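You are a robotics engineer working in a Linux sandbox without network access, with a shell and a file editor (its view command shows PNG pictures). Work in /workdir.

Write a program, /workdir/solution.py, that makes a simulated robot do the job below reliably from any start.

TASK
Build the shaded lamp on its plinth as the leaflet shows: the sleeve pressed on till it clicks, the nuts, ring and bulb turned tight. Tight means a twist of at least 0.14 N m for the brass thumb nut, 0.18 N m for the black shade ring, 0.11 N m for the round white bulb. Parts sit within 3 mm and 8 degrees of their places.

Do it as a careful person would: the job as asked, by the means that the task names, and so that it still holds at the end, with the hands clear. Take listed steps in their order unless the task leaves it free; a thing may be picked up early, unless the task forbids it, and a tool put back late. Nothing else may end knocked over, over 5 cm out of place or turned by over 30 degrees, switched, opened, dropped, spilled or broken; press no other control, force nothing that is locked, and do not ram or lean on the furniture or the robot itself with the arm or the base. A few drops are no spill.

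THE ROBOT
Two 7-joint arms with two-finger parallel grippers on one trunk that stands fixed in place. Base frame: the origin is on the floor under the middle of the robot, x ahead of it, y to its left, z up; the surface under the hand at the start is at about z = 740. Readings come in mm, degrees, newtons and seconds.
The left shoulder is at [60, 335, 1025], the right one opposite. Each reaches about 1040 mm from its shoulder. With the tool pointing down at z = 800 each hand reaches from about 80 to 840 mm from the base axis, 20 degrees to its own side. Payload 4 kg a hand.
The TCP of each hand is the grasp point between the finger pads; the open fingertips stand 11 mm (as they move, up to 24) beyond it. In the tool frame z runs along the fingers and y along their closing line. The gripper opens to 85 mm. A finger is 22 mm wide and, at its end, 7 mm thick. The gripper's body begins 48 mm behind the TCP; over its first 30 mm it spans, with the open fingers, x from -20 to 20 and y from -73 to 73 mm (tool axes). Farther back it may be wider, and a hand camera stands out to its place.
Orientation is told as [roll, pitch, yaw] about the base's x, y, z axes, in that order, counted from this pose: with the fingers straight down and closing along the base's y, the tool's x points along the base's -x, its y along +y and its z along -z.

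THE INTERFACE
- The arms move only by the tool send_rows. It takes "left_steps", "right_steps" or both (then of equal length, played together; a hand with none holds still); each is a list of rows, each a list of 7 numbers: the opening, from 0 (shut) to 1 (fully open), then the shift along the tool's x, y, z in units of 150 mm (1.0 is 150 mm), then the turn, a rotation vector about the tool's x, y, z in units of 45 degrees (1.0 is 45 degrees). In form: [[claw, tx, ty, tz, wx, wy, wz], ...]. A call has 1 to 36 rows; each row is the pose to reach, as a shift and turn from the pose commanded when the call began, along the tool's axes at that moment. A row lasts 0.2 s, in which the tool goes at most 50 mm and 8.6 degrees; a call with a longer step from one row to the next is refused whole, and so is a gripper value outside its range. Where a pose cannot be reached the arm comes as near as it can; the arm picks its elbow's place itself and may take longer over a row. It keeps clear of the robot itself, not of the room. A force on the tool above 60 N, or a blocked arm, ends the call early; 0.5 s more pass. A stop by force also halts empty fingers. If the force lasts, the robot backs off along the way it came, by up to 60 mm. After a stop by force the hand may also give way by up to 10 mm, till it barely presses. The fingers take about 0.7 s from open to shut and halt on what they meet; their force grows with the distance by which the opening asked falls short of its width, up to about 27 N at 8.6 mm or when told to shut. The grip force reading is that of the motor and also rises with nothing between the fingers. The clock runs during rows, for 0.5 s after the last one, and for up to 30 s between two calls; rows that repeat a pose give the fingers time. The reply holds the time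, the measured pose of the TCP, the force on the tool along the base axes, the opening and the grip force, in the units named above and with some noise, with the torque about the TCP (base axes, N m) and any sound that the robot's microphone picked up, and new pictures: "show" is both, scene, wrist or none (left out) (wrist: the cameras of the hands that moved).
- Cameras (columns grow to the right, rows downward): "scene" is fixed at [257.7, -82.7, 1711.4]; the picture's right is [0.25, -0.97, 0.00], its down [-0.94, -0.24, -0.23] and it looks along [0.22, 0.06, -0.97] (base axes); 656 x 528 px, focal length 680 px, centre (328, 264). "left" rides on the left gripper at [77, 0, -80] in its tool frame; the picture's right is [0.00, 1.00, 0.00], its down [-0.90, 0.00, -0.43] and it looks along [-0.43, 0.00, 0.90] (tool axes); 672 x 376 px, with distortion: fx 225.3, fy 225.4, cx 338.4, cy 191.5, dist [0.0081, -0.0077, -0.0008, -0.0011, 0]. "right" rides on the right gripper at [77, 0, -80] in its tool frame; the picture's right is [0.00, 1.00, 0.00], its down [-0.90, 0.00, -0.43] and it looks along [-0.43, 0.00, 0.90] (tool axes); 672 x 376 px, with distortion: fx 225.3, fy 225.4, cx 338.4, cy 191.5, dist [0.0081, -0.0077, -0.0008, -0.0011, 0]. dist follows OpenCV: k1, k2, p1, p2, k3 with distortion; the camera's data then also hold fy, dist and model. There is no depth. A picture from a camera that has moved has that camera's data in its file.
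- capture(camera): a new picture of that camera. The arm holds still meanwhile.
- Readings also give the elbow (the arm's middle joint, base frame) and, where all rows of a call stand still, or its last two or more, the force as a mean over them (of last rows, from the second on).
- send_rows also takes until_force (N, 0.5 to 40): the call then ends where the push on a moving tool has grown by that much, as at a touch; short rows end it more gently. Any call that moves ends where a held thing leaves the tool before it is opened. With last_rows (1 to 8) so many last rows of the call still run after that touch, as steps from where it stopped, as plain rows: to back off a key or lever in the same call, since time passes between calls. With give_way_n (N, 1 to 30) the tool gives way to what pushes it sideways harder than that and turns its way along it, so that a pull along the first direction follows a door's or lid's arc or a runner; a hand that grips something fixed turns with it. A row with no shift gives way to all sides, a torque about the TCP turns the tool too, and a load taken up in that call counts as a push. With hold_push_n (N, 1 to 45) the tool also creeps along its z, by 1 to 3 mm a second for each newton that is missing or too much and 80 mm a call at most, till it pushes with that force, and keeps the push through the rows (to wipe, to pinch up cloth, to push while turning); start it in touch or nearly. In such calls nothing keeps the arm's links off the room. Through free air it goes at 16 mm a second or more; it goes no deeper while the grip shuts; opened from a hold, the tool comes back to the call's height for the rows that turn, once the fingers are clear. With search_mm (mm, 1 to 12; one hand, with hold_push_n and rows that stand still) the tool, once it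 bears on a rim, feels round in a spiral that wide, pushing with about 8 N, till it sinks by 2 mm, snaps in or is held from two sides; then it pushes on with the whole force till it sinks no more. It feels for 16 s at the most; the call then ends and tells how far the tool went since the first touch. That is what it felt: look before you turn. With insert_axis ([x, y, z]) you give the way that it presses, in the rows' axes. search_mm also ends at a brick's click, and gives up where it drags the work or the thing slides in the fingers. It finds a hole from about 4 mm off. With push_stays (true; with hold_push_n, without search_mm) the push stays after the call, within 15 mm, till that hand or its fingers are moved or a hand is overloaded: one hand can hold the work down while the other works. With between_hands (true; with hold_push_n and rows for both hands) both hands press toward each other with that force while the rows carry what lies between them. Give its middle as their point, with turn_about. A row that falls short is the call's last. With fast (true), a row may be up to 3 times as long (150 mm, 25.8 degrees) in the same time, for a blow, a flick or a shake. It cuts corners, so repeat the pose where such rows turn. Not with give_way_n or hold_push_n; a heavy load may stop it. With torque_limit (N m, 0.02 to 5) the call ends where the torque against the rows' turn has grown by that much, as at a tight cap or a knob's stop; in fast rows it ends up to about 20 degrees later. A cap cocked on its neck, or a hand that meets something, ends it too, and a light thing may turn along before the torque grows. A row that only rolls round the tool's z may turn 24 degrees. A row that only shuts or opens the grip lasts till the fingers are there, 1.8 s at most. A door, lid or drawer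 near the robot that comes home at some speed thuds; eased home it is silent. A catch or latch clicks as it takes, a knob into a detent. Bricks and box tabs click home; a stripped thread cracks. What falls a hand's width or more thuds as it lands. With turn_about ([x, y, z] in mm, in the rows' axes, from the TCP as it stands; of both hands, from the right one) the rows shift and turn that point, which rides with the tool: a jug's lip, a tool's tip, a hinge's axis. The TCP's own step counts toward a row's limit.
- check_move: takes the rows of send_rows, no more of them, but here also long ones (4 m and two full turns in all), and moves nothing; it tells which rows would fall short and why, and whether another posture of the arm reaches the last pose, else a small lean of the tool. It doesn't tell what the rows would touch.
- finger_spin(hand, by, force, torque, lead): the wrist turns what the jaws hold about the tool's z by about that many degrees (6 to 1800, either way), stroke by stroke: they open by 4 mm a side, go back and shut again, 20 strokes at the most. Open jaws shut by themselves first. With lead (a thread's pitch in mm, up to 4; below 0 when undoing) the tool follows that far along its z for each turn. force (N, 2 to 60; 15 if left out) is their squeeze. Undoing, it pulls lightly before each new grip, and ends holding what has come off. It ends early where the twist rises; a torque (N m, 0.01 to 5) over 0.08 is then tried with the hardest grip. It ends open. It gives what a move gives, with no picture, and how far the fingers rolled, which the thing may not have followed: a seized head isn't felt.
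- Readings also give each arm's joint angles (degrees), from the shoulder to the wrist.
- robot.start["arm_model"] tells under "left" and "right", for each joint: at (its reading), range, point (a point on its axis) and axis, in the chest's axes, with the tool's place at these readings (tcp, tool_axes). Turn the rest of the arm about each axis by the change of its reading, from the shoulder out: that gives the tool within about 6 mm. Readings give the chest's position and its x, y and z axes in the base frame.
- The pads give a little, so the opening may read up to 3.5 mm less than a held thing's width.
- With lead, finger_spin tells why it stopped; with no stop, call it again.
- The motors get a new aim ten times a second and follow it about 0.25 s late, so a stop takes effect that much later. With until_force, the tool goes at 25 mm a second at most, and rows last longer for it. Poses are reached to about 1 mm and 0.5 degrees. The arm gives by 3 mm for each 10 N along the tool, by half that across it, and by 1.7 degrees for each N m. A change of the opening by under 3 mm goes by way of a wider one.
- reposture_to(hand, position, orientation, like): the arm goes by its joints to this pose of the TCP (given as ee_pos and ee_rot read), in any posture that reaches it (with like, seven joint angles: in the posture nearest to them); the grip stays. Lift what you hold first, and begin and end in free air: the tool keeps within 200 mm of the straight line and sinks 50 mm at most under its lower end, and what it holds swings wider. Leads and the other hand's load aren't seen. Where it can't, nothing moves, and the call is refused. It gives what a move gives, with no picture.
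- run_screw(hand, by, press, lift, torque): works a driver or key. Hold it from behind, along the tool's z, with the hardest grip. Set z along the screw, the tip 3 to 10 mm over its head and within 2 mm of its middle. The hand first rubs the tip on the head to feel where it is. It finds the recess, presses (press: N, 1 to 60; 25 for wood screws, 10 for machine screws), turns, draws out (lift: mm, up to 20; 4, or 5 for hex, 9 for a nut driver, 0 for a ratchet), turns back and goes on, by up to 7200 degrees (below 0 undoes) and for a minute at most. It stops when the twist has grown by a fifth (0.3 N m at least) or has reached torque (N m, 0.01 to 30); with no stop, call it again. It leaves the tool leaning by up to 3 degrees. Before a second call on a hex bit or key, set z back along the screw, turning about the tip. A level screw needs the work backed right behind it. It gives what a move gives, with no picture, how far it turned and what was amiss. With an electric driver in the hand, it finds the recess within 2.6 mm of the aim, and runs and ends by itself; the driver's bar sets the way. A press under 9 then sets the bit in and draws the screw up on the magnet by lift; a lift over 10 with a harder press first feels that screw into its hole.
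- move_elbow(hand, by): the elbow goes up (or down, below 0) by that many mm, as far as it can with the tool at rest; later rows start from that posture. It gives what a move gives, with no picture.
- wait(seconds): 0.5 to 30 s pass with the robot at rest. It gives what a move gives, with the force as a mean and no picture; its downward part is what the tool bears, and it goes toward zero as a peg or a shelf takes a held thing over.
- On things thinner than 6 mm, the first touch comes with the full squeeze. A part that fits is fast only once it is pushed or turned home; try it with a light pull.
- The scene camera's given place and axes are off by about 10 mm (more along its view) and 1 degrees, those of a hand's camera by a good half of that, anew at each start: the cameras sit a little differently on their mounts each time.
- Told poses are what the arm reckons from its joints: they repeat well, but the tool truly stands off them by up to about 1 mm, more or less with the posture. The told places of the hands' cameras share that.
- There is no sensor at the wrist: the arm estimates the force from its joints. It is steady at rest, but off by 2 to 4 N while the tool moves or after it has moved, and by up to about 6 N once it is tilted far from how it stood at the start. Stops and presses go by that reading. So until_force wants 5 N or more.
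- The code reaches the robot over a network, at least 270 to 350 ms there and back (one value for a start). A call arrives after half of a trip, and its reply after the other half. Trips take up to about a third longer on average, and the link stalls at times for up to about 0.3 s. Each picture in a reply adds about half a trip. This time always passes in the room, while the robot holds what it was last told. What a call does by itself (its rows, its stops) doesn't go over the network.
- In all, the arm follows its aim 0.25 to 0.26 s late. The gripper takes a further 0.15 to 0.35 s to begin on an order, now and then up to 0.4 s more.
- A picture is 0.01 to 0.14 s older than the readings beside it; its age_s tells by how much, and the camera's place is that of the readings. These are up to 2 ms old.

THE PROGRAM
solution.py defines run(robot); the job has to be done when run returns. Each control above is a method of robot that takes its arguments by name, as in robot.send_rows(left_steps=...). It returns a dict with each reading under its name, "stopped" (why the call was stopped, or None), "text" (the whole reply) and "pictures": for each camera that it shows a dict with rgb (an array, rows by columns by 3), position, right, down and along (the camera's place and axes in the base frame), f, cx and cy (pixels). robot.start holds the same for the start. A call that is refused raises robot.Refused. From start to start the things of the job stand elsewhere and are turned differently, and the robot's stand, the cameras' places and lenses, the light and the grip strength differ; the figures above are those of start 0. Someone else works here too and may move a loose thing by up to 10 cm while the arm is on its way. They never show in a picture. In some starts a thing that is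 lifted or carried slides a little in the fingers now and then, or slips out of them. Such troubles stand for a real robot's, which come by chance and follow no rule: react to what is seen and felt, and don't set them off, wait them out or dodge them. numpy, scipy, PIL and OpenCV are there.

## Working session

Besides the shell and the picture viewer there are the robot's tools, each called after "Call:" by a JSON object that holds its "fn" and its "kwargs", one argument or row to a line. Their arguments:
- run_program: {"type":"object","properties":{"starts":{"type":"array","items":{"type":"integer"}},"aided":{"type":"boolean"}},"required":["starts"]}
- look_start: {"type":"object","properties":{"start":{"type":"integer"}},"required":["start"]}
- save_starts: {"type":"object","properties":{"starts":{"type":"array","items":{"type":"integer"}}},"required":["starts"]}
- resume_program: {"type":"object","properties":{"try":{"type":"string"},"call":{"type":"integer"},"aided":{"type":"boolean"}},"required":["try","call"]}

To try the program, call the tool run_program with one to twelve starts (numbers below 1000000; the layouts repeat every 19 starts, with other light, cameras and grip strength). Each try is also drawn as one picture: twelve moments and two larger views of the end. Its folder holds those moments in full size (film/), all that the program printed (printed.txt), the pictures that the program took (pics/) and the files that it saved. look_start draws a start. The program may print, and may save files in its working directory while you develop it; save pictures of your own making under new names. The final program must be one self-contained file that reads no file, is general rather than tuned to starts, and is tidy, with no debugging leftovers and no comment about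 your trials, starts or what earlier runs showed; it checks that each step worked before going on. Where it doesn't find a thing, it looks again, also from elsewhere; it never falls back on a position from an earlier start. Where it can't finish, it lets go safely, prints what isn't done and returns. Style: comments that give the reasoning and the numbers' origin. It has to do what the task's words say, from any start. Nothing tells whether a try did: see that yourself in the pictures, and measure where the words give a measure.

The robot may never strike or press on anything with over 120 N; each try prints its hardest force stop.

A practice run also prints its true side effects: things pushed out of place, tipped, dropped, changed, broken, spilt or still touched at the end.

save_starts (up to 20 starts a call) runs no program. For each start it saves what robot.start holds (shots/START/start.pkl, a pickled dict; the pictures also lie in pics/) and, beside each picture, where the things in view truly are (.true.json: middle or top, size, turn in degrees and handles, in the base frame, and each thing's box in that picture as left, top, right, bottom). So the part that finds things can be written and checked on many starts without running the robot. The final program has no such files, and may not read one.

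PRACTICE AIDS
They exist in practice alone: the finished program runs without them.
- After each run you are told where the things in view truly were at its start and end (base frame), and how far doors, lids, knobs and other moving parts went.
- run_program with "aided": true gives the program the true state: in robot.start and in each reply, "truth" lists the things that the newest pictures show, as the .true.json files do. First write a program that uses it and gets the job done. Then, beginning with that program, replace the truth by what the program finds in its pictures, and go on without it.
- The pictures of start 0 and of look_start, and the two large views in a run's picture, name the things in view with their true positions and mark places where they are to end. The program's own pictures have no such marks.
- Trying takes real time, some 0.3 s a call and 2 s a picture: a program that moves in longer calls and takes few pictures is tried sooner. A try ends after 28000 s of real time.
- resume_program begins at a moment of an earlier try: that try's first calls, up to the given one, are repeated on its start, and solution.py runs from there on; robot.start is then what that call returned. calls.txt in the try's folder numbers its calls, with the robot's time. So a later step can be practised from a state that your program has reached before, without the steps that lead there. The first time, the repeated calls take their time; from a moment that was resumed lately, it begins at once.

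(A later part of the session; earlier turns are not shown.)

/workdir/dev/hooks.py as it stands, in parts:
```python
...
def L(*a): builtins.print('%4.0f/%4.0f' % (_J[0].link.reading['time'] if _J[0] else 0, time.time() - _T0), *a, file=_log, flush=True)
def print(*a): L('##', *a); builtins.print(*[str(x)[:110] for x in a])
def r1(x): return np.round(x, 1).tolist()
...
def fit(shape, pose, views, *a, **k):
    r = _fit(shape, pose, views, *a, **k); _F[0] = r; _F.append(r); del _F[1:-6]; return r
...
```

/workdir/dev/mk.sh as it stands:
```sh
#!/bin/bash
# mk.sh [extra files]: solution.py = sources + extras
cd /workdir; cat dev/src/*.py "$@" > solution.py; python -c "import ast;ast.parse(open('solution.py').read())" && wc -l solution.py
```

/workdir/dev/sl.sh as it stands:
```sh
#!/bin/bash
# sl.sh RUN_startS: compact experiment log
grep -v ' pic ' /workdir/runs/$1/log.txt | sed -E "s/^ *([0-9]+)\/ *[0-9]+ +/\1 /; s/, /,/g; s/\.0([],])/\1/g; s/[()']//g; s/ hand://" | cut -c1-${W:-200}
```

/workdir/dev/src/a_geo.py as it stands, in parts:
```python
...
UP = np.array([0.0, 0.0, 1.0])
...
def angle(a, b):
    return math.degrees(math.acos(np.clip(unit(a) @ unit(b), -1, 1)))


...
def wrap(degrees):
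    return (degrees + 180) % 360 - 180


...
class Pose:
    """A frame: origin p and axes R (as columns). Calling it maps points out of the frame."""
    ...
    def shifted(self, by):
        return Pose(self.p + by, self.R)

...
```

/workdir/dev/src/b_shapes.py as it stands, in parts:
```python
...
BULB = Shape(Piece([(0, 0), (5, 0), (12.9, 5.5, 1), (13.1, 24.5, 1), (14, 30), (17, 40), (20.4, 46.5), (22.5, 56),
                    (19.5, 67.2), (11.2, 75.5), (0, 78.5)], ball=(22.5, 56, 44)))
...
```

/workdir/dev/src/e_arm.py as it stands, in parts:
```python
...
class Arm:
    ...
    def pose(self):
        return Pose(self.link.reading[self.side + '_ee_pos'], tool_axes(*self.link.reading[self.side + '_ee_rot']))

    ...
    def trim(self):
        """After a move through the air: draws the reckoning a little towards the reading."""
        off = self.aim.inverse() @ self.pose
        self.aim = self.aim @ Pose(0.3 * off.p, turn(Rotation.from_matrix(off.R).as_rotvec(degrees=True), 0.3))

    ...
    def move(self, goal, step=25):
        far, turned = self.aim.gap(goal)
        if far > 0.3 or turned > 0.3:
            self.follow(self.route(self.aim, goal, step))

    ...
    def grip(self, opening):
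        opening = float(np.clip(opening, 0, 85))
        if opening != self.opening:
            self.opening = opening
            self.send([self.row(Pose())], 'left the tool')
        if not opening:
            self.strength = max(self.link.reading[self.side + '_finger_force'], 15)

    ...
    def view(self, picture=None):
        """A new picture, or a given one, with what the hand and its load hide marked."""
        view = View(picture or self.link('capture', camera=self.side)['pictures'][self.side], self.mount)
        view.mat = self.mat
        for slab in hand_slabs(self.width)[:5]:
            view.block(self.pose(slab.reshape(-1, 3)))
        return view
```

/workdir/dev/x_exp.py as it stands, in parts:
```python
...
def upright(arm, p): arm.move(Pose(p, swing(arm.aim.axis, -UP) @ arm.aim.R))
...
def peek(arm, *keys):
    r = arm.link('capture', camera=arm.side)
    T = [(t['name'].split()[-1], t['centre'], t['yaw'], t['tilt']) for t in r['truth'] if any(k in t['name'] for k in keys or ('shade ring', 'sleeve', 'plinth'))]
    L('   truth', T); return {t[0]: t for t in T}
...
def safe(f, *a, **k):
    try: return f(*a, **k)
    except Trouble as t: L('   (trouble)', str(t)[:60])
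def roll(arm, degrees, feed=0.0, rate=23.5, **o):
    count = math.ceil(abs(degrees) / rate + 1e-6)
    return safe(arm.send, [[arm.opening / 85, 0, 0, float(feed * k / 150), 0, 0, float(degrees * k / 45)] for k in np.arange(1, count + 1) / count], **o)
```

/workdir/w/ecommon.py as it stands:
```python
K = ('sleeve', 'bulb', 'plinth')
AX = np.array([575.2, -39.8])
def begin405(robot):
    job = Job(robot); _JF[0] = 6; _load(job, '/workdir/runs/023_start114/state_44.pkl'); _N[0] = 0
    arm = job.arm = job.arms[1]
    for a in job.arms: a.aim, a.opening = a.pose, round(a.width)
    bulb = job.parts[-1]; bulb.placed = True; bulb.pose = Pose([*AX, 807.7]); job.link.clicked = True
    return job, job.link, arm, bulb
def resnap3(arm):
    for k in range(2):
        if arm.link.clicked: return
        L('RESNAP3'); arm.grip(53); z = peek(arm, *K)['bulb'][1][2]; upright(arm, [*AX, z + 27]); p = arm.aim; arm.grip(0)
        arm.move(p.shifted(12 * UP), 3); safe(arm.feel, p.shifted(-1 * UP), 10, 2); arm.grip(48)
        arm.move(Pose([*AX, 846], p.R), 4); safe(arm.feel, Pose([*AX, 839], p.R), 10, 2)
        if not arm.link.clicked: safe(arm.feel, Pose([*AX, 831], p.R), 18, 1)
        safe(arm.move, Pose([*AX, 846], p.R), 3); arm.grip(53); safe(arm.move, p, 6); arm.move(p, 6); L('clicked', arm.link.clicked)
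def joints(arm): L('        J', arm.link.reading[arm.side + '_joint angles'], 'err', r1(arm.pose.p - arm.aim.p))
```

```bash
cd /workdir; W=250 dev/sl.sh 019_start114 | grep -v truth | head -60; cat w/e1.py
```

```text
651 1 L 2  [574.8,-39.1,841.2] [0.1,-0.3,150.2] F [0.4,0.3,-0.7] Tz 0.14 w 63.6 0.0 j [58,64,61,59,-53,82,21]  
654 2 L 4  [574.9,-39.4,841.2] [0.1,-0.1,-128.6] F [0.6,0.3,0.6] Tz 0.06 w 63.6 0.0 j [60,69,73,59,-63,87,-56]  
654 spin {by: 360,force: 6,lead: 2.6}
677 4 L finger_spin  [575.1,-39.8,841.8] [0.3,-0.1,51.3] F [0.2,1,-0.3] Tz -0.01 w 68.5 0.0 j [36,55,2,57,-1,68,94]  [heard: pop,fingers rolled: 360.0,strokes: 3]
677 RESNAP
680 6 L 1  [574.8,-39.6,841.9] [0.4,-0.1,51.3] F [0.1,0.9,0] Tz 0.14 w 54.0 26.3 j [36,55,2,57,-1,69,94]  
681 7 L 4  [575.6,-40,853.6] [0.3,-0.1,51.3] F [-0.5,1.6,-2.1] Tz 0.07 w 54.0 26.6 j [36,54,2,56,-1,70,94]  
683 8 L 7 f10 [575.3,-40.1,842.8] [0.3,-0.1,51.3] F [-0.8,2.3,2] Tz 0.12 w 54.0 26.3 j [36,55,1,57,-1,69,94]  
683 off [0.2,-0.3,2]
685 9 L 5 f15 [575.4,-40.2,842.1] [0.3,-0.1,51.3] F [-0.5,3.2,7.7] Tz 0.07 w 54.0 26.9 j [36,55,1,57,-1,69,94]  [heard: snap]
685 off [0.3,-0.4,6.3]
687 10 L 1  [575.3,-40.2,842.1] [0.3,-0.1,51.3] F [0.5,1.4,-0.6] Tz 0.02 w 62.4 0.2 j [36,55,1,57,-1,69,94]  
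687 off [0.2,-0.4,6.3]
688 11 L 1  [574.4,-39.9,841.9] [0.3,-0.1,51.3] F [0.2,0.7,-0.5] Tz -0.03 w 62.4 0.1 j [36,55,1,57,-1,69,94]  
688 clicked True
688 spin {by: 360,force: 6,lead: 2.6}
717 12 L finger_spin  [575.3,-39.2,840.8] [0.3,-0.7,114.3] F [-0.6,-0.1,-0.3] Tz 0.01 w 54.0 26.5 j [37,55,4,56,-3,69,32] it has come off its thread and is still held [heard: pop,fingers rolled: 297.0,strokes: 3]
717 RESNAP
719 14 L 1  [575.3,-39,840.8] [0.3,-0.7,114.2] F [-0.7,0.1,-0.4] Tz 0.03 w 54.0 27.1 j [37,55,4,56,-3,69,32]  
720 15 L 4  [575.3,-39.1,852.8] [0.3,-0.7,114.3] F [-0.3,0.8,-2.1] Tz 0.06 w 54.0 27.2 j [37,54,4,56,-3,71,32]  
723 16 L 7 f10 [576,-39.5,841.6] [0.2,-0.7,114.3] F [0,1.7,2.6] Tz 0.1 w 54.0 26.6 j [37,55,4,56,-3,70,32]  
723 off [0.7,-0.3,1.8]
724 17 L 5 f15 [575.8,-39.3,840.4] [0.1,-0.7,114.3] F [-1.7,3.5,8.2] Tz 0.1 w 54.0 27.1 j [37,55,4,56,-3,69,32]  
724 off [0.5,-0.1,5.6]
727 18 L 1  [575.8,-39.3,840.5] [0.2,-0.7,114.3] F [0.5,1.4,0.3] Tz 0.17 w 62.4 0.0 j [37,55,4,56,-3,69,32]  
727 off [0.5,-0.1,5.7]
728 19 L 1  [575.8,-39.3,840.5] [0.2,-0.7,114.3] F [0.4,1.4,0.2] Tz 0.09 w 62.4 0.0 j [37,55,4,56,-3,69,32]  
728 clicked False
728 spin {by: 600,force: 6,lead: 2.6,torque: 0.22}
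775 20 L finger_spin  [576.1,-39.1,843] [0.6,-1.3,54.1] F [-0.3,1.5,-0.2] Tz 0.05 w 68.5 0.0 j [28,57,-20,56,18,71,80]  [fingers rolled: 600.0,strokes: 5]
775 RESNAP
777 22 L 1  [576.1,-39.2,843.5] [0.9,-1,54.1] F [-0.7,1.4,2.4] Tz 0.06 w 54.0 27.0 j [28,57,-20,55,18,72,80]  
779 23 L 4  [576.5,-38.5,854.1] [0.9,-1,54.1] F [0.4,0.7,-2.5] Tz 0.21 w 54.0 26.3 j [28,56,-20,54,18,73,81]  
781 24 L 7 f10 [575.9,-39.1,843.4] [0.9,-1,54.1] F [-0.4,1.1,3.4] Tz 0.19 w 54.0 26.3 j [28,57,-20,55,18,71,80]  
783 25 L 5 f15 [575.9,-39.1,842.5] [0.9,-1.1,54.1] F [-1.6,2.5,7.9] Tz 0.01 w 54.0 27.0 j [28,57,-20,55,18,71,80]  [heard: snap]
783 off [-0.2,0,5.5]
785 26 L 1  [575.9,-39.1,842.5] [0.9,-1.1,54.1] F [0.2,0.7,0.3] Tz 0.02 w 62.0 0.2 j [28,57,-20,55,18,71,80]  
785 off [-0.2,0,5.5]
786 27 L 1  [575.9,-39,842.5] [0.9,-1.1,54.1] F [0.3,0.8,0.2] Tz 0.01 w 62.0 0.1 j [28,57,-20,55,18,71,80]  
786 clicked True
786 spin {by: -330,force: 15,lead: -2.6}
791 28 L finger_spin  [576,-39.6,843.2] [0,-1.1,95.3] F [0.5,0.8,-0.1] Tz 0.04 w 54.0 26.2 j [32,56,-11,56,10,70,43] it has come off its thread and is still held [heard: pop,fingers rolled: -41.0,strokes: 1]
792 29 L 1  [576.1,-39.4,843.1] [0,-1.1,95.3] F [0.6,1,0.1] Tz -0.03 w 62.9 0.1 j [31,56,-11,56,10,70,43]  
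792 RESNAP
795 31 L 1  [576.2,-39.4,843.5] [0,-1.1,95.3] F [0.9,0.7,0.1] Tz 0.02 w 53.6 26.6 j [31,56,-11,56,10,70,43]  
797 32 L 4  [575.7,-39,855.5] [0,-1.1,95.3] F [-0.4,0.9,-2.4] Tz -0.06 w 53.6 26.3 j [31,55,-11,55,10,72,43]  
799 33 L 7 f10 [575.9,-39.3,844.6] [0,-1.1,95.4] F [-0.8,1.8,3] Tz 0.14 w 53.6 26.7 j [31,56,-11,56,10,70,43]  
799 off [-0.2,0.1,2.5]
801 34 L 5 f15 [575.7,-39.2,843.5] [-0.1,-1,95.3] F [-2.8,3.6,9.3] Tz 0.25 w 53.6 25.8 j [31,56,-11,56,10,70,43]  [heard: snap]
801 off [-0.4,0.2,6.4]
803 35 L 1  [575.8,-39.2,843.5] [0,-1,95.3] F [0.5,1.2,0.5] Tz 0.2 w 61.6 0.0 j [31,56,-11,56,10,70,43]  
803 off [-0.3,0.2,6.4]
804 36 L 1  [575.8,-39.2,843.5] [0,-1,95.3] F [0.6,1,0.5] Tz 0.24 w 61.6 0.1 j [31,56,-11,56,10,70,43]  
804 clicked True
804 spin {by: -330,force: 15,lead: -2.6}
808 37 L finger_spin  [575.1,-40.5,847.9] [-0.4,-0.7,106.3] F [-1.5,1.4,4.3] Tz -0.03 w 44.8 19.0 j [32,55,-9,56,8,70,33] it has come off its thread and is still held [heard: pop,fingers rolled: -11.0,strokes: 1]
810 38 L 1  [573.7,-42.7,853.2] [-0.4,-0.7,106.2] F [-0.2,1.4,-0.1] Tz 0.18 w 62.9 0.0 j [33,55,-9,56,8,70,33]  [heard: snap]
810 off [-1.4,-2.2,5.3]
810 spin {by: -330,force: 15,lead: -2.6}
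814 40 L finger_spin  [573.7,-42.7,853.2] [-0.4,-0.7,106.2] F [-0.2,1.1,-0.1] Tz 0.21 w 0.0 22.2 j [33,55,-9,56,8,70,33] the jaws are shut,and hold nothing [fingers rolled: 0.0,strokes: 0]
def _run(robot):
    job, link, arm = exp_begin(robot, 'left'); c = np.array([575.3, -40, 0])
    upright(arm, c + 840.8 * UP)
    arm.roll(-j7(arm) - 60); peek(arm)
    for force in (6, 15):
        for k in range(2):
            spin(arm, by=360, force=force, lead=2.6); peek(arm); resnap(arm)
        spin(arm, by=600, force=force, lead=2.6, torque=0.22); peek(arm); resnap(arm)
        if force == 6:
            for k in range(3):
                spin(arm, by=-330, force=15, lead=-2.6); arm.grip(63); peek(arm); resnap(arm)
```

```bash
cd /workdir
cat > w/e8.py <<'EOF'
def _run(robot):
    job, link, arm, bulb = begin405(robot); _JF[0] = 7
    upright(arm, [*AX, 940]); arm.roll(-60 - arm.wound, rate=12)
    def test(deg, rate, **o):
        a = np.array(link.reading['right_joint angles']); p = arm.pose; arm.roll(deg, 0, rate, **o)
        L('T', deg, rate, o or '', 'j3', a[2], 'dj', r1(np.array(link.reading['right_joint angles']) - a), 'dp', r1(arm.pose.p - p.p), 'tilt', round(angle(arm.pose.axis, p.axis), 2))
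    for k in range(4):
        L('T elbow', link.reading['right_elbow'], link.reading['right_joint angles'])
        for deg, rate in ((30, 1), (30, 2), (30, 4), (30, 8), (36, 12), (-30, 1), (-30, 2), (-30, 4), (-30, 8), (-36, 12)):
            if k == 0 or rate > 1: test(deg, rate)
        if k == 0:
            test(30, 4, torque_limit=1); test(-30, 4, torque_limit=1); test(30, 4, give_way_n=20); test(-30, 4, give_way_n=20)
        try: link('move_elbow', hand='right', by=-60)
        except Trouble: break
EOF
dev/mk.sh dev/hooks.py dev/x_exp.py w/ecommon.py w/e8.py
```

```text
1663 solution.py
```

Call:
{"fn": "resume_program", "kwargs": {
  "try": "023_start114",
  "call": 405
}}

```text
start 114: the program ran to its end; ended at 893 s after 44 calls; force stops 0; side effects: none; picture: runs/027_start114/film.png
truly, at the start (base frame, mm): porcelain lamp holder middle [600.0, 183.0, 759.0], turned -74.0 degrees; contact insert middle [500.0, 200.0, 761.0], turned -132.0 degrees; enamel lamp shade middle [581.0, -222.0, 763.0], turned -104.0 degrees; brass thumb nut middle [374.0, 177.0, 746.0], turned 19.0 degrees; brass thumb nut middle [477.0, -153.0, 758.0], turned -45.0 degrees; black holder sleeve middle [431.0, 95.0, 772.0], turned -157.0 degrees; black shade ring middle [440.0, -29.0, 758.0], turned 110.0 degrees; round white bulb middle [462.0, -290.0, 791.0], turned -141.0 degrees; orange pin keeper middle [535.0, -363.0, 758.0], turned -90.0 degrees; flat mains blade middle [545.0, -421.0, 766.0], turned -90.0 degrees; green circuit board middle [465.0, -425.0, 766.0], turned -90.0 degrees; lamp plinth middle [575.0, -40.0, 769.0], turned -90.0 degrees; shaded lamp work board middle [525.0, -40.0, 757.0], turned -90.0 degrees; flat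 mains blade middle [545.0, -459.0, 766.0], turned -90.0 degrees; shaded lamp leaflet middle [781.0, -57.0, 873.0], turned -87.0 degrees; night light back shell middle [541.0, -555.0, 783.0], turned -90.0 degrees
truly, at the end (base frame, mm): porcelain lamp holder middle [575.0, -40.0, 781.0], turned -91.0 degrees; enamel lamp shade middle [575.0, -41.0, 816.0], turned -31.0 degrees; black holder sleeve middle [575.0, -40.0, 808.0], turned -143.0 degrees; black shade ring middle [575.0, -40.0, 813.0], turned 118.0 degrees; round white bulb middle [575.0, -40.0, 847.0], turned -140.0 degrees; lamp plinth middle [575.0, -40.0, 769.0], turned -91.0 degrees; shaded lamp work board middle [525.0, -40.0, 757.0], turned -90.0 degrees; shaded lamp leaflet middle [781.0, -57.0, 873.0], turned -87.0 degrees; orange pin keeper middle [535.0, -363.0, 758.0], turned -90.0 degrees; green circuit board middle [465.0, -425.0, 766.0], turned -90.0 degrees
```

```bash
cd /workdir; dev/sl.sh 027_start114 | grep -E ' T |elbow|REFUSED|Error'
```

```text
788 T elbow [379.9,-284.1,1293.9] [9.5,50.9,-47.8,61.2,35.7,80.9,59.1]
795 T 30 1  j3 -47.8 dj [1.9,-1.5,5.4,-0.1,-4.2,-1.1,-27.6] dp [-0.6,-0.5,-0.4] tilt 0.33
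798 T 30 2  j3 -42.4 dj [2.6,-1.7,7.1,-0.1,-5.6,-1.4,-26.7] dp [0.3,-0.1,0.1] tilt 0.12
801 T 30 4  j3 -35.3 dj [2.2,-1.4,5.5,0.4,-4,-1.4,-27.7] dp [-0.1,0.4,0.4] tilt 0.27
803 T 30 8  j3 -29.8 dj [3,-1.2,7.5,0.3,-5.7,-1.1,-26.9] dp [0,-0.3,-0.7] tilt 0.16
804 T 36 12  j3 -22.3 dj [4,-1.3,9,0.2,-6.5,-0.9,-32.1] dp [-0.1,-0.2,0.5] tilt 0.16
811 T -30 1  j3 -13.3 dj [-3.7,1.2,-8.2,-0.3,6,0.9,26.8] dp [0.6,-0.2,-0.1] tilt 0.14
815 T -30 2  j3 -21.5 dj [-2.5,0.9,-6,0,4.5,0.6,27] dp [0,0.2,-0.3] tilt 0.1
817 T -30 4  j3 -27.5 dj [-2.5,1.2,-6.1,0,4.5,0.9,27.3] dp [-0.1,0.6,0.3] tilt 0.27
819 T -30 8  j3 -33.6 dj [-2.9,1.9,-7.6,-0.2,5.8,1.6,26.9] dp [0.5,0,-0.4] tilt 0.09
820 T -36 12  j3 -41.2 dj [-2.2,1.7,-6.6,0.1,5.3,1.7,33.1] dp [-0.8,-0.2,0.2] tilt 0.17
823 T 30 4 {torque_limit: 1} j3 -47.8 dj [1.9,-1.4,5.4,-0.3,-4.4,-1.1,-27.9] dp [0.4,0.4,0.5] tilt 0.2
825 T -30 4 {torque_limit: 1} j3 -42.4 dj [-1.7,1.7,-5.5,-0.1,4.5,1.6,27.8] dp [-0.6,0,-0.5] tilt 0.19
828 T 30 4 {give_way_n: 20} j3 -47.9 dj [2.1,-1.9,6.8,0,-5.7,-1.9,-26.9] dp [0.8,-0.2,0.1] tilt 0.41
830 T -30 4 {give_way_n: 20} j3 -41.1 dj [-1.8,1.5,-5.5,-0.1,4.6,1.6,27.5] dp [-0.3,-0.7,-0.1] tilt 0.34
832 17 R move_elbow  [575.5,-40.2,940] [0.1,-0.1,-70.4] F [0.1,-0.1,2.1] Tz -0.19 w 52.8 0.1 j []  
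832 T elbow [424.8,-316,1235] [3.8,60.9,-74.1,60.6,57.4,91.7,48.9]
836 T 30 2  j3 -74.1 dj [0.8,-2,4.9,-0.2,-4.1,-2.2,-28.2] dp [0.3,0.3,0.1] tilt 0.07
838 T 30 4  j3 -69.2 dj [0.9,-2.1,5,0.1,-4.1,-2.1,-28.1] dp [-0.6,0.2,0.3] tilt 0.09
840 T 30 8  j3 -64.2 dj [0.8,-1.9,4.8,0.2,-4.2,-2.3,-28.3] dp [0.2,0.1,-0.3] tilt 0.33
841 T 36 12  j3 -59.4 dj [1.7,-2.4,6.6,0.3,-5.4,-2.4,-33.4] dp [-0.4,-0.1,-0.1] tilt 0.1
845 T -30 2  j3 -52.8 dj [-1.6,2,-5.7,0,4.7,1.9,28] dp [0.3,-0.5,0.3] tilt 0.03
848 T -30 4  j3 -58.5 dj [-1.1,2.1,-5.5,-0.2,4.4,2.3,27.9] dp [-0.2,0.4,-0.1] tilt 0.03
849 T -30 8  j3 -64.0 dj [-1,2.1,-5.1,-0.1,4.3,2.2,28.1] dp [0.2,-0.4,0.5] tilt 0.03
851 T -36 12  j3 -69.1 dj [-0.6,2.4,-5.6,0.1,4.8,2.7,33.9] dp [-0.2,0.3,-0.6] tilt 0.1
852 26 R move_elbow  [575,-39.7,939.9] [0.2,-0.1,-70.2] F [1.4,1.2,3.3] Tz -0.06 w 52.8 0.1 j []  
852 T elbow [454,-319.9,1171] [3.2,70.5,-94.6,60.8,75,103.1,43.3]
856 T 30 2  j3 -94.6 dj [-0.3,-3.2,6.5,0,-5.6,-4,-28.8] dp [0.3,0,0.5] tilt 0.12
859 T 30 4  j3 -88.1 dj [0.3,-1.8,3.9,-0.2,-3.3,-2,-28.9] dp [-0.4,0.1,-0.1] tilt 0.14
860 T 30 8  j3 -84.2 dj [0.2,-1.8,4,-0.1,-3.5,-2.1,-29] dp [0.3,-0.5,0.1] tilt 0.12
862 T 36 12  j3 -80.2 dj [1.2,-5.4,12.2,0.1,-10.4,-6.2,-31.5] dp [0.3,-0.1,-0.2] tilt 0.23
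866 T -30 2  j3 -68.0 dj [-0.7,1.8,-4.3,0.1,3.5,2,28.4] dp [-0.5,-0.1,0.3] tilt 0.05
868 T -30 4  j3 -72.3 dj [-0.4,1.8,-4.1,0,3.5,2,28.8] dp [0.1,0,0] tilt 0.05
870 T -30 8  j3 -76.4 dj [-0.4,2.3,-5.1,-0.1,4.3,2.7,28.5] dp [0.3,0.3,0.2] tilt 0.12
871 T -36 12  j3 -81.5 dj [-0.3,2,-4.4,0.4,3.8,2.1,34.5] dp [-0.3,0.2,-0.1] tilt 0.2
873 35 R move_elbow  [574.9,-39.5,940.4] [0.3,0.1,-70.5] F [1.2,-1.8,2.6] Tz -0.19 w 52.8 0.1 j []  
873 T elbow [462.9,-316,1146.8] [3.8,74,-102,60.9,81.4,107.7,41.8]
877 T 30 2  j3 -102.0 dj [-1,-6.4,13.3,0.2,-11.5,-8.4,-27.6] dp [0.2,-0.6,-0.5] tilt 0.1
879 T 30 4  j3 -88.7 dj [0.2,-1.9,3.8,-0.3,-3.2,-1.9,-28.8] dp [-0.1,0.1,0.5] tilt 0.26
881 T 30 8  j3 -84.9 dj [0.1,-1.8,3.8,0.2,-3.4,-2.3,-29.1] dp [-0.1,-0.1,0.5] tilt 0.13
882 T 36 12  j3 -81.1 dj [1.4,-5.6,12.7,-0.1,-10.8,-6.4,-31.7] dp [0.1,-0.1,-0.4] tilt 0.1
886 T -30 2  j3 -68.4 dj [-0.7,1.9,-4.4,0,3.6,2.1,28.6] dp [-0.2,0.2,0.2] tilt 0.12
888 T -30 4  j3 -72.8 dj [-0.5,2.4,-5.1,-0.2,4.3,2.6,28.5] dp [0.4,0.2,-0.2] tilt 0.12
890 T -30 8  j3 -77.9 dj [-0.1,1.8,-3.9,-0.2,3.5,2.4,29] dp [0.4,-0.3,-0.7] tilt 0.24
892 T -36 12  j3 -81.8 dj [-0.3,1.9,-4.3,0.3,3.6,2.1,34.7] dp [-0.5,0.1,0.5] tilt 0.2
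893 44 R move_elbow  [575.3,-39.7,939.9] [0.2,0.1,-70.3] F [0.1,0.1,-1.2] Tz -0.15 w 52.8 0.0 j []  
```

```bash
cd /workdir
cat >> w/ecommon.py <<'EOF'
def lathe(job, arm, bulb, first, last, z):
    """pictures at two opposite rolls; ends at wound = last"""
    views = []; s = np.sign(last - first)
    upright(arm, [*bulb.pose.p[:2], z])
    if abs(first - arm.wound) > 25: arm.roll(first - arm.wound, 0, 14); arm.trim()
    views.append(arm.view()); arm.roll(180 * s, 0, 14); arm.trim(); views.append(arm.view())
    p, share, n = fit(BULB, bulb.pose, views, (2, 2, 2), (0.01,) * 3, 3, [job.parts[-2]])
    L('  C', np.round(p.p, 2), round(share, 2)); bulb.pose = Pose(p.p)
    AX[:] = p.p[:2]
def stroke(job, arm, bulb, deg, opening, feed=0.0, rate=12, after=0):
    z = bulb.pose.p[2] + 56 + 10; s = np.sign(deg)
    lathe(job, arm, bulb, 60 * s, -120 * s, z)
    upright(arm, [*bulb.pose.p[:2], z]); arm.roll(6 * s); arm.trim()
    a = peek(arm, *K)['bulb']; arm.grip(opening); c0 = arm.link.clicked
    arm.roll(deg, feed, rate); b = peek(arm, *K)['bulb']; c1 = arm.link.clicked
    if after: arm.move(arm.aim.shifted(after * UP))
    arm.grip(52)
    L('RESULT', deg, opening, feed, 'slip', round(wrap(deg - (a[2] - b[2]))), 'z', a[1][2], b[1][2], 'clicked', c0, c1, arm.link.clicked)
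    bulb.pose.p[2] -= deg / 100
    resnap3(arm)
EOF
cat > w/e9.py <<'EOF'
def _run(robot):
    job, link, arm, bulb = begin405(robot); _JF[0] = 6; bulb.pose.p[2] = 808.5
    for opening, n in ((43.6, 3), (44.2, 2), (43.1, 2)):
        for k in range(n): safe(stroke, job, arm, bulb, 240, opening)
        for k in range(2): safe(stroke, job, arm, bulb, -240, opening, 7.2)
EOF
dev/mk.sh dev/hooks.py dev/x_exp.py w/ecommon.py w/e9.py
```

```text
1674 solution.py
```

Call:
{"fn": "resume_program", "kwargs": {
  "try": "023_start114",
  "call": 405,
  "aided": true
}}

```text
start 114: the program ran to its end; ended at 1029 s after 150 calls; force stops 0; side effects: none; picture: runs/028_start114/film.png
truly, at the start (base frame, mm): porcelain lamp holder middle [600.0, 183.0, 759.0], turned -74.0 degrees; contact insert middle [500.0, 200.0, 761.0], turned -132.0 degrees; enamel lamp shade middle [581.0, -222.0, 763.0], turned -104.0 degrees; brass thumb nut middle [374.0, 177.0, 746.0], turned 19.0 degrees; brass thumb nut middle [477.0, -153.0, 758.0], turned -45.0 degrees; black holder sleeve middle [431.0, 95.0, 772.0], turned -157.0 degrees; black shade ring middle [440.0, -29.0, 758.0], turned 110.0 degrees; round white bulb middle [462.0, -290.0, 791.0], turned -141.0 degrees; orange pin keeper middle [535.0, -363.0, 758.0], turned -90.0 degrees; flat mains blade middle [545.0, -421.0, 766.0], turned -90.0 degrees; green circuit board middle [465.0, -425.0, 766.0], turned -90.0 degrees; lamp plinth middle [575.0, -40.0, 769.0], turned -90.0 degrees; shaded lamp work board middle [525.0, -40.0, 757.0], turned -90.0 degrees; flat mains blade middle [545.0, -459.0, 766.0], turned -90.0 degrees; shaded lamp leaflet middle [781.0, -57.0, 873.0], turned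 -87.0 degrees; night light back shell middle [541.0, -555.0, 783.0], turned -90.0 degrees
truly, at the end (base frame, mm): porcelain lamp holder middle [575.0, -40.0, 781.0], turned -91.0 degrees; enamel lamp shade middle [575.0, -41.0, 816.0], turned -31.0 degrees; black holder sleeve middle [575.0, -40.0, 808.0], turned -143.0 degrees; black shade ring middle [575.0, -40.0, 813.0], turned 118.0 degrees; round white bulb middle [575.0, -40.0, 844.0], turned -87.0 degrees; lamp plinth middle [575.0, -40.0, 769.0], turned -91.0 degrees; shaded lamp work board middle [525.0, -40.0, 757.0], turned -90.0 degrees; shaded lamp leaflet middle [781.0, -57.0, 873.0], turned -87.0 degrees; orange pin keeper middle [535.0, -363.0, 758.0], turned -90.0 degrees; flat mains blade middle [545.0, -421.0, 766.0], turned -90.0 degrees; green circuit board middle [465.0, -425.0, 766.0], turned -90.0 degrees; flat mains blade middle [545.0, -459.0, 766.0], turned -90.0 degrees
```

```bash
cd /workdir; dev/sl.sh 028_start114 | grep -E 'RESULT| C |heard|REFUSED|Error|trouble| R 2[01] |w 4[345]'
```

```text
793 C [574.89 -40.04 808.35] 0.41
798 9 R 1  [575.4,-39.9,875.1] [-0.1,-0.3,-13.4] F [0,-0.3,2.9] Tz -0.1 w 44.8 1.3 j [108]  
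803 10 R 20  [575.1,-40.2,874] [0,0,106.3] F [2.3,-0.3,0.1] Tz -0.17 w 44.8 1.2 j [-107]  
804 RESULT 240 43.6 0.0 slip 7 z 847.0 844.0 clicked True True True
811 C [574.88 -40.09 806.33] 0.44
816 21 R 1  [574.9,-39.5,872.1] [0.1,0.1,-33] F [0,-1.6,0.5] Tz -0.17 w 44.8 2.0 j [89]  
821 22 R 20  [574.9,-40.2,871.5] [-0.3,0.2,87] F [0.7,-0.3,-2.5] Tz -0.21 w 44.8 1.9 j [-125]  
822 RESULT 240 43.6 0.0 slip 2 z 844.0 842.0 clicked True True True
830 C [574.79 -40.22 803.85] 0.38
834 33 R 1  [574.9,-39.9,870.4] [0,0.1,-34.4] F [0.6,0.3,0.9] Tz -0.19 w 44.8 0.6 j [87]  
840 34 R 20  [574.9,-40,870.2] [-0.1,0.2,85.6] F [0.3,0.2,1.9] Tz -0.11 w 44.8 24.4 j [-127]  
842 RESULT 240 43.6 0.0 slip 18 z 842.0 840.0 clicked True True True
851 C [574.88 -40.15 801.73] 0.48
856 45 R 1  [575.1,-40.2,867.4] [0,0.1,98.8] F [1.7,1.7,1.4] Tz -0.09 w 44.8 0.7 j [-96]  
861 46 R 20  [575.4,-40.3,871.6] [0.1,-0.3,-21.2] F [1.6,1.8,-2] Tz -0.03 w 44.8 1.8 j [112]  
863 RESULT -240 43.6 7.2 slip -12 z 840.0 842.0 clicked True True True
870 C [574.85 -40.43 804.05] 0.42
873 56 R 1  [574.7,-40.3,869.9] [-0.2,-0.1,112.3] F [0,-0.9,2.3] Tz -0.21 w 44.8 0.8 j [-84]  
878 57 R 20  [575,-40.3,874.7] [0.2,-0.2,-7.5] F [1.1,0.5,1.4] Tz -0.33 w 44.8 0.7 j [126]  
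880 RESULT -240 43.6 7.2 slip -16 z 842.0 844.0 clicked True True True
889 C [574.87 -40.25 806.04] 0.43
892 67 R 1  [575,-40.5,872.5] [0,0.1,-19] F [0.9,-1.4,0.6] Tz -0.11 w 44.8 0.0 j [115]  
897 68 R 20  [575.2,-40.6,873] [0.2,-0.2,100.8] F [2.2,-1.9,3] Tz -0.06 w 44.8 0.2 j [-95]  
899 RESULT 240 44.2 0.0 slip 142 z 844.0 843.0 clicked True True True
905 C [574.78 -40.26 804.93] 0.39
909 78 R 1  [574.9,-40.2,869.7] [0.2,-0.2,-50] F [0.9,0.4,1.8] Tz -0.1 w 44.8 0.5 j [87]  
914 79 R 20  [574.9,-40,869.9] [-0.3,0.1,69.7] F [0.6,0.4,1] Tz -0.25 w 44.8 0.0 j [-123]  
915 RESULT 240 44.2 0.0 slip -143 z 843.0 843.0 clicked True True True
924 C [575.01 -39.97 803.86] 0.33
929 90 R 1  [574.9,-39.9,868.2] [-0.1,0.2,79.1] F [-0.2,-0.3,2.3] Tz -0.24 w 44.8 0.1 j [-114]  
934 91 R 20  [574.8,-39.8,873.7] [0.1,-0.1,-40.9] F [-0.2,1.1,0] Tz -0.19 w 44.8 0.1 j [96]  
936 RESULT -240 44.2 7.2 slip 146 z 843.0 843.0 clicked True True True
942 C [574.79 -40.53 805.4 ] 0.46
947 102 R 1  [574.8,-40.9,872.5] [-0.1,-0.1,109.6] F [1.3,0.7,1.9] Tz -0.06 w 44.8 0.5 j [-86]  
951 103 R 20  [574.9,-40.2,877.3] [0,0.1,-10.4] F [2.3,0.7,2.6] Tz -0.24 w 44.8 0.8 j [124]  
953 RESULT -240 44.2 7.2 slip 148 z 843.0 844.0 clicked True True True
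962 C [574.81 -40.31 805.66] 0.41
965 113 R 1  [574.9,-40.1,873.8] [-0.1,0,-20] F [-0.3,0.3,0.3] Tz -0.11 w 44.8 2.9 j [114]  
971 114 R 20  [574.9,-40.2,872.9] [0,0,100.2] F [0.9,-0.4,1.5] Tz -0.07 w 44.8 2.4 j [-96]  
974 RESULT 240 43.1 0.0 slip 1 z 844.0 841.0 clicked True True True
980 C [574.74 -40.23 802.98] 0.44
984 124 R 1  [575.1,-40.2,869] [0.1,-0.2,-49.7] F [1.1,0.6,0.9] Tz -0.04 w 44.8 2.5 j [87]  
989 125 R 20  [574.8,-40,868.6] [0,-0.2,70.3] F [0.7,1.6,-0.1] Tz -0.08 w 44.8 2.6 j [-123]  
992 RESULT 240 43.1 0.0 slip 2 z 841.0 839.0 clicked True True True
1001 C [574.65 -40.41 800.61] 0.46
1005 136 R 1  [574.7,-40.5,867] [0,0,79.5] F [0.8,0.9,0.4] Tz -0.22 w 44.8 2.7 j [-114]  
1010 137 R 20  [574.7,-40.3,870.4] [0.2,0,-40.3] F [0.3,0,-1.8] Tz -0.04 w 44.8 2.1 j [96]  
1012 RESULT -240 43.1 7.2 slip -1 z 839.0 841.0 clicked True True True
1019 C [574.63 -40.57 803.29] 0.46
1022 147 R 1  [574.9,-40.5,869.9] [-0.1,-0.1,109.1] F [1.6,-1.8,1.4] Tz -0.16 w 44.8 2.9 j [-87]  
1027 148 R 20  [574.8,-40.2,872.8] [-0.1,0.1,-10.6] F [-0.4,0.9,-0.4] Tz -0.27 w 44.8 2.3 j [123]  
1029 RESULT -240 43.1 7.2 slip -1 z 841.0 844.0 clicked True True True
```

```bash
cd /workdir; dev/sl.sh 028_start114 | awk '$1>=826 && $1<=846'; sed -n '436,443p' runs/028_start114/calls.txt | cut -c1-200
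```

```text
830 28 R 13  [575.3,-41.2,869.7] [0,0,-28] F [0.8,0.1,1.4] Tz -0.12 w 51.9 0.0 j [93]  
830 C [574.79 -40.22 803.85] 0.38
831 30 R 1  [575,-39.6,870] [0,0,-28.2] F [0.6,-0.6,1.6] Tz -0.18 w 51.9 0.0 j [93]  
832 31 R 1  [574.8,-39.5,870.4] [0,0.1,-34] F [1,-0.4,1.4] Tz -0.17 w 51.9 0.0 j [87]  
832 truth [sleeve,[575,-40,808],-143,0,bulb,[575,-40,842],109,0,plinth,[575,-40,769],-91,0]
834 33 R 1  [574.9,-39.9,870.4] [0,0.1,-34.4] F [0.6,0.3,0.9] Tz -0.19 w 44.8 0.6 j [87]  
840 34 R 20  [574.9,-40,870.2] [-0.1,0.2,85.6] F [0.3,0.2,1.9] Tz -0.11 w 44.8 24.4 j [-127]  
840 truth [sleeve,[575,-40,808],-143,0,bulb,[575,-40,840],-113,0,plinth,[575,-40,769],-91,0]
842 36 R 1  [575,-40,870] [-0.1,0.2,85.6] F [0.2,0.5,1.9] Tz -0.1 w 51.9 0.0 j [-127]  
842 RESULT 240 43.6 0.0 slip 18 z 842.0 840.0 clicked True True True
843 37 R 1  [574.8,-39.8,867.8] [-0.1,0.2,85.6] F [0.5,-0.2,1.9] Tz 0.1 w 51.9 0.1 j [-127]  
436 832.1 s send_rows
437 832.5 s capture
438 834.0 s send_rows
439 839.6 s send_rows
440 840.0 s capture
441 841.5 s send_rows
442 842.6 s send_rows
443 847.1 s send_rows
```

```bash
cd /workdir
cat >> w/ecommon.py <<'EOF'
def firm(job, arm, bulb, opening, steps, rate=4):
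    z = bulb.pose.p[2] + 56 + 10; s = np.sign(steps[0])
    lathe(job, arm, bulb, 120 * s, -60 * s, z)
    upright(arm, [*bulb.pose.p[:2], z]); arm.roll(6 * s); arm.trim()
    a = peek(arm, *K)['bulb']; arm.grip(opening); t0 = arm.twist; done = 0
    for d in steps:
        arm.roll(d, 0, rate); done += d; b = peek(arm, *K)['bulb']; L('FIRM', opening, 'rolled', done, 'bulb', wrap(a[2] - b[2]), 'twist', round(arm.twist - t0, 2), 'N', arm.link.reading['right_finger_force'], arm.link.clicked)
    t = arm.twist; arm.grip(52); L('FIRM open', round(t - arm.twist, 2), 'bulb', wrap(a[2] - peek(arm, *K)['bulb'][2]), arm.link.clicked)
    resnap3(arm)
EOF
cat > w/e10.py <<'EOF'
def _run(robot):
    job, link, arm, bulb = begin405(robot); _JF[0] = 6; bulb.pose.p[2] = 808.5
    for k in range(5): safe(stroke, job, arm, bulb, 240, 43.1)
    bulb.pose.p[2] = 799.5
    for rep in range(3):
        safe(firm, job, arm, bulb, (42.2, 41.7, 41.0)[rep], [4, 4, 4, 8, 8, 16])
        safe(firm, job, arm, bulb, 40.5, [-10, -20, -30])
        safe(stroke, job, arm, bulb, 120, 43.1); bulb.pose.p[2] = 799.5
EOF
dev/mk.sh dev/hooks.py dev/x_exp.py w/ecommon.py w/e10.py
```

```text
1686 solution.py
```

Call:
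{"fn": "resume_program", "kwargs": {
  "try": "023_start114",
  "call": 405,
  "aided": true
}}

```text
start 114: the program ran to its end; ended at 1096 s after 229 calls; force stops 0; side effects: none; picture: runs/029_start114/film.png
truly, at the start (base frame, mm): porcelain lamp holder middle [600.0, 183.0, 759.0], turned -74.0 degrees; contact insert middle [500.0, 200.0, 761.0], turned -132.0 degrees; enamel lamp shade middle [581.0, -222.0, 763.0], turned -104.0 degrees; brass thumb nut middle [374.0, 177.0, 746.0], turned 19.0 degrees; brass thumb nut middle [477.0, -153.0, 758.0], turned -45.0 degrees; black holder sleeve middle [431.0, 95.0, 772.0], turned -157.0 degrees; black shade ring middle [440.0, -29.0, 758.0], turned 110.0 degrees; round white bulb middle [462.0, -290.0, 791.0], turned -141.0 degrees; orange pin keeper middle [535.0, -363.0, 758.0], turned -90.0 degrees; flat mains blade middle [545.0, -421.0, 766.0], turned -90.0 degrees; green circuit board middle [465.0, -425.0, 766.0], turned -90.0 degrees; lamp plinth middle [575.0, -40.0, 769.0], turned -90.0 degrees; shaded lamp work board middle [525.0, -40.0, 757.0], turned -90.0 degrees; flat mains blade middle [545.0, -459.0, 766.0], turned -90.0 degrees; shaded lamp leaflet middle [781.0, -57.0, 873.0], turned -87.0 degrees; night light back shell middle [541.0, -555.0, 783.0], turned -90.0 degrees
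truly, at the end (base frame, mm): porcelain lamp holder middle [575.0, -40.0, 781.0], turned -91.0 degrees; enamel lamp shade middle [576.0, -40.0, 816.0], turned 89.0 degrees; black holder sleeve middle [575.0, -40.0, 808.0], turned -23.0 degrees; black shade ring middle [575.0, -40.0, 813.0], turned -122.0 degrees; round white bulb middle [575.0, -40.0, 838.0], turned -135.0 degrees; lamp plinth middle [575.0, -40.0, 769.0], turned -91.0 degrees; shaded lamp work board middle [525.0, -40.0, 757.0], turned -90.0 degrees; shaded lamp leaflet middle [781.0, -57.0, 873.0], turned -87.0 degrees; orange pin keeper middle [535.0, -363.0, 758.0], turned -90.0 degrees; flat mains blade middle [545.0, -421.0, 766.0], turned -90.0 degrees; green circuit board middle [465.0, -425.0, 766.0], turned -90.0 degrees
```

```bash
cd /workdir; dev/sl.sh 029_start114 | grep -E 'RESULT|FIRM| C |heard|REFUSED|Error|trouble| R 2[01] '
```

```text
793 C [575.   -40.11 808.48] 0.41
804 10 R 20  [574.8,-39.5,874] [0.1,0.2,106.6] F [2.6,-0.2,1.8] Tz -0.25 w 44.8 2.7 j [-106]  
806 RESULT 240 43.1 0.0 slip 1 z 847.0 844.0 clicked True True True
813 C [574.85 -40.06 806.12] 0.42
823 22 R 20  [574.9,-40.2,870.5] [0.2,0,87.5] F [3.2,-1.7,-0.2] Tz -0.23 w 44.8 3.2 j [-124]  
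826 RESULT 240 43.1 0.0 slip 1 z 844.0 842.0 clicked True True True
833 C [574.82 -40.31 803.57] 0.42
843 34 R 20  [574.8,-40.3,868.5] [-0.1,0,85.1] F [1.2,-0.1,0.9] Tz -0.01 w 44.8 3.0 j [-127]  
846 RESULT 240 43.1 0.0 slip 1 z 842.0 840.0 clicked True True True
853 C [574.82 -40.28 801.17] 0.4
862 46 R 20  [575,-40,867.5] [-0.3,0.1,86.4] F [0.9,0.1,1.6] Tz -0.2 w 44.8 3.0 j [-129]  
864 RESULT 240 43.1 0.0 slip 57 z 840.0 838.0 clicked True True True
871 C [574.77 -40.23 799.53] 0.46
879 58 R 20  [574.5,-40.1,864.5] [-0.1,-0.2,-172.1] F [0.4,1.7,2.9] Tz -0.27 w 44.8 2.3 j [-41] row 14 right the held thing left the tool; cmd is now the measured one 
881 RESULT 240 43.1 0.0 slip -119 z 838.0 838.0 clicked True True True
888 C [575.07 -40.23 799.45] 0.46
894 FIRM 42.2 rolled 4 bulb 1.0 twist -0.05 N 4.1 True
895 FIRM 42.2 rolled 8 bulb 1.0 twist 0.05 N 4.4 True
896 FIRM 42.2 rolled 12 bulb 1.0 twist 0.18 N 4.5 True
899 FIRM 42.2 rolled 20 bulb 1.0 twist -0.07 N 6.2 True
901 FIRM 42.2 rolled 28 bulb 1.0 twist 0.1 N 5.9 True
903 FIRM 42.2 rolled 44 bulb 1.0 twist -0.13 N 5.8 True
905 FIRM open -0.03 bulb 1.0 True
912 C [575.   -40.09 799.55] 0.37
915 90 R 1  [575,-40.5,865.3] [-0.1,-0.2,179.5] F [-0.2,0.1,0.7] Tz -0.11 w 44.8 10.3 j [-23]  [heard: pop]
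917 FIRM 40.5 rolled -10 bulb -10.0 twist 0.11 N 10.1 False
919 FIRM 40.5 rolled -30 bulb -30.0 twist -0.02 N 10.0 False
922 FIRM 40.5 rolled -60 bulb -60.0 twist 0.17 N 9.8 False
924 FIRM open 0.01 bulb -60.0 False
938 107 R 4 f10 [575.2,-39.5,840.5] [0.2,0,-120.4] F [-1,0.7,6.8] Tz -0.17 w 48.4 0.5 j [29]  [heard: snap]
950 C [575.09 -40.25 799.57] 0.43
960 RESULT 120 43.1 0.0 slip 120 z 838.0 838.0 clicked True True True
967 C [574.88 -39.97 799.73] 0.45
972 FIRM 41.7 rolled 4 bulb 0.0 twist 0.11 N 6.8 True
974 FIRM 41.7 rolled 8 bulb 0.0 twist 0.29 N 6.7 True
975 FIRM 41.7 rolled 12 bulb 0.0 twist 0.13 N 7.1 True
977 FIRM 41.7 rolled 20 bulb 0.0 twist 0.11 N 6.7 True
978 FIRM 41.7 rolled 28 bulb 0.0 twist 0.28 N 6.7 True
980 FIRM 41.7 rolled 44 bulb 0.0 twist 0.34 N 6.4 True
982 FIRM open 0.12 bulb 0.0 True
990 C [574.9  -40.11 799.56] 0.42
994 150 R 1  [575.3,-40.2,865.9] [-0.1,0,159.9] F [-0.1,0.2,2.1] Tz -0.21 w 44.8 10.7 j [-41]  [heard: pop]
995 FIRM 40.5 rolled -10 bulb -10.0 twist 0.16 N 10.8 False
998 FIRM 40.5 rolled -30 bulb -30.0 twist 0.0 N 10.5 False
1001 FIRM 40.5 rolled -60 bulb -59.0 twist -0.01 N 10.3 False
1002 FIRM open -0.07 bulb -60.0 False
1020 168 R 8 f18 [575.6,-40.3,840.3] [-0.1,0.3,-140] F [-1.8,-2,15.5] Tz -0.02 w 49.1 3.1 j [12]  [heard: snap]
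1022 trouble stopped in row 5 right the held thing left the tool;
1032 C [574.9  -40.1  799.73] 0.45
1041 RESULT 120 43.1 0.0 slip 120 z 838.0 838.0 clicked True True True
1048 C [574.9  -40.02 799.61] 0.45
1053 FIRM 41.0 rolled 4 bulb 0.0 twist 0.27 N 9.5 True
1055 FIRM 41.0 rolled 8 bulb 0.0 twist 0.16 N 9.0 True
1056 FIRM 41.0 rolled 12 bulb 0.0 twist 0.26 N 9.2 True
1058 FIRM 41.0 rolled 20 bulb 0.0 twist 0.08 N 9.2 True
1060 FIRM 41.0 rolled 28 bulb 0.0 twist 0.27 N 9.7 True
1062 FIRM 41.0 rolled 44 bulb 0.0 twist 0.15 N 9.3 True
1064 FIRM open 0.13 bulb 0.0 True
1071 C [574.87 -40.2  799.61] 0.45
1076 FIRM 40.5 rolled -10 bulb -9.0 twist 0.02 N 10.3 True
1078 FIRM 40.5 rolled -30 bulb -30.0 twist 0.15 N 10.3 True
1081 FIRM 40.5 rolled -60 bulb -60.0 twist -0.02 N 10.5 True
1083 FIRM open -0.06 bulb -60.0 True
1090 C [574.84 -40.14 800.11] 0.4
1096 RESULT 120 43.1 0.0 slip 125 z 838.0 838.0 clicked True True True
```

```bash
cd /workdir
dev/sl.sh 026_start114 | grep -E ' R 3 ' | sed -E 's/.*(F .*) w .*/\1/'; grep -l -i "torque" runs/*/printed.txt | head; grep -h -m3 -B1 -A12 "left_ee_pos" runs/004*/printed.txt | head -40
```

```text
F [0.1,-0.5,1.7] Tz -0.11
F [0.1,-0.4,1.9] Tz -0.07
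F [0.1,-0.3,1.8] Tz -0.09
F [0.8,0.2,0.9] Tz -0.07
F [0.9,0.3,1.2] Tz -0.09
F [1,0.3,1.1] Tz -0.14
F [0.5,0.2,0.8] Tz -0.24
F [0.5,0.2,0.9] Tz -0.22
F [0.7,0.3,0.8] Tz -0.19
F [1.2,1,0.9] Tz 0.01
F [1.1,0.9,0.9] Tz 0.02
F [0.9,0.8,0.9] Tz 0.04
runs/002_start14/printed.txt
runs/005_start14/printed.txt
```

```bash
cd /workdir; python - <<'EOF'
import re,numpy as np
rows=[]
for r in ('028','029'):
    for l in open(f'runs/{r}_start114/log.txt'):
        m=re.search(r'(\d+)/ *\d+ +(\d+) R (\d+) .*Tz (\S+) w (\S+) (\S+) j \[(\S+)\]',l)
        if m: rows.append((r,int(m[1]),int(m[3]),float(m[4]),float(m[5]),float(m[6]),int(m[7])))
o=np.array([x[3] for x in rows if x[4]>50]); print('open',o.mean().round(3),o.std().round(3),len(o))
for x in rows:
    if x[0]=='029' and x[4]<46 and x[1]>860: print(x[1:],end='; ')
EOF
```

```text
open -0.138 0.101 152
(862, 20, -0.2, 44.8, 3.0, -129); (875, 1, -0.29, 44.8, 2.8, 88); (879, 20, -0.27, 44.8, 2.3, -41); (892, 1, -0.11, 44.8, 4.2, 45); (894, 1, -0.16, 44.8, 4.1, 42); (895, 1, -0.06, 44.8, 4.4, 38); (896, 1, 0.07, 44.8, 4.5, 35); (899, 2, -0.18, 44.8, 6.2, 28); (901, 2, -0.01, 44.8, 5.9, 20); (903, 4, -0.24, 44.8, 5.8, 6); (915, 1, -0.11, 44.8, 10.3, -23); (917, 3, 0.0, 44.8, 10.1, -14); (919, 5, -0.13, 44.8, 10.0, 3); (922, 8, 0.06, 44.8, 9.8, 30); (929, 1, -0.18, 44.8, 26.7, 29); (930, 4, -0.25, 44.8, 26.8, 29); (933, 7, -0.13, 44.8, 26.6, 29); (954, 1, -0.17, 44.8, 2.9, 101); (957, 10, -0.03, 44.8, 2.1, -4); (970, 1, -0.2, 44.8, 4.7, 43); (972, 1, -0.09, 44.8, 6.8, 40); (974, 1, 0.09, 44.8, 6.7, 36); (975, 1, -0.07, 44.8, 7.1, 33); (977, 2, -0.09, 44.8, 6.7, 26); (978, 2, 0.08, 44.8, 6.7, 19); (980, 4, 0.14, 44.8, 6.4, 5); (994, 1, -0.21, 44.8, 10.7, -41); (995, 3, -0.05, 44.8, 10.8, -33); (998, 5, -0.21, 44.8, 10.5, -15); (1001,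 8, -0.22, 44.8, 10.3, 11); (1007, 1, -0.1, 44.8, 26.4, 12); (1009, 4, -0.24, 44.8, 26.5, 12); (1011, 7, 0.03, 44.8, 26.7, 12); (1036, 1, -0.05, 44.8, 2.5, 100); (1039, 10, -0.24, 44.8, 3.0, -5); (1051, 1, -0.09, 44.8, 8.5, 43); (1053, 1, 0.18, 44.8, 9.5, 40); (1055, 1, 0.07, 44.8, 9.0, 37); (1056, 1, 0.17, 44.8, 9.2, 33); (1058, 2, -0.01, 44.8, 9.2, 26); (1060, 2, 0.18, 44.8, 9.7, 19); (1062, 4, 0.06, 44.8, 9.3, 5); (1074, 1, -0.18, 44.8, 10.2, -39); (1076, 3, -0.16, 44.8, 10.3, -30); (1078, 5, -0.03, 44.8, 10.3, -13); (1081, 8, -0.2, 44.8, 10.5, 13); (1093, 1, -0.12, 44.8, 10.2, 98); (1094, 10, -0.27, 44.8, 2.0, 89); 
```

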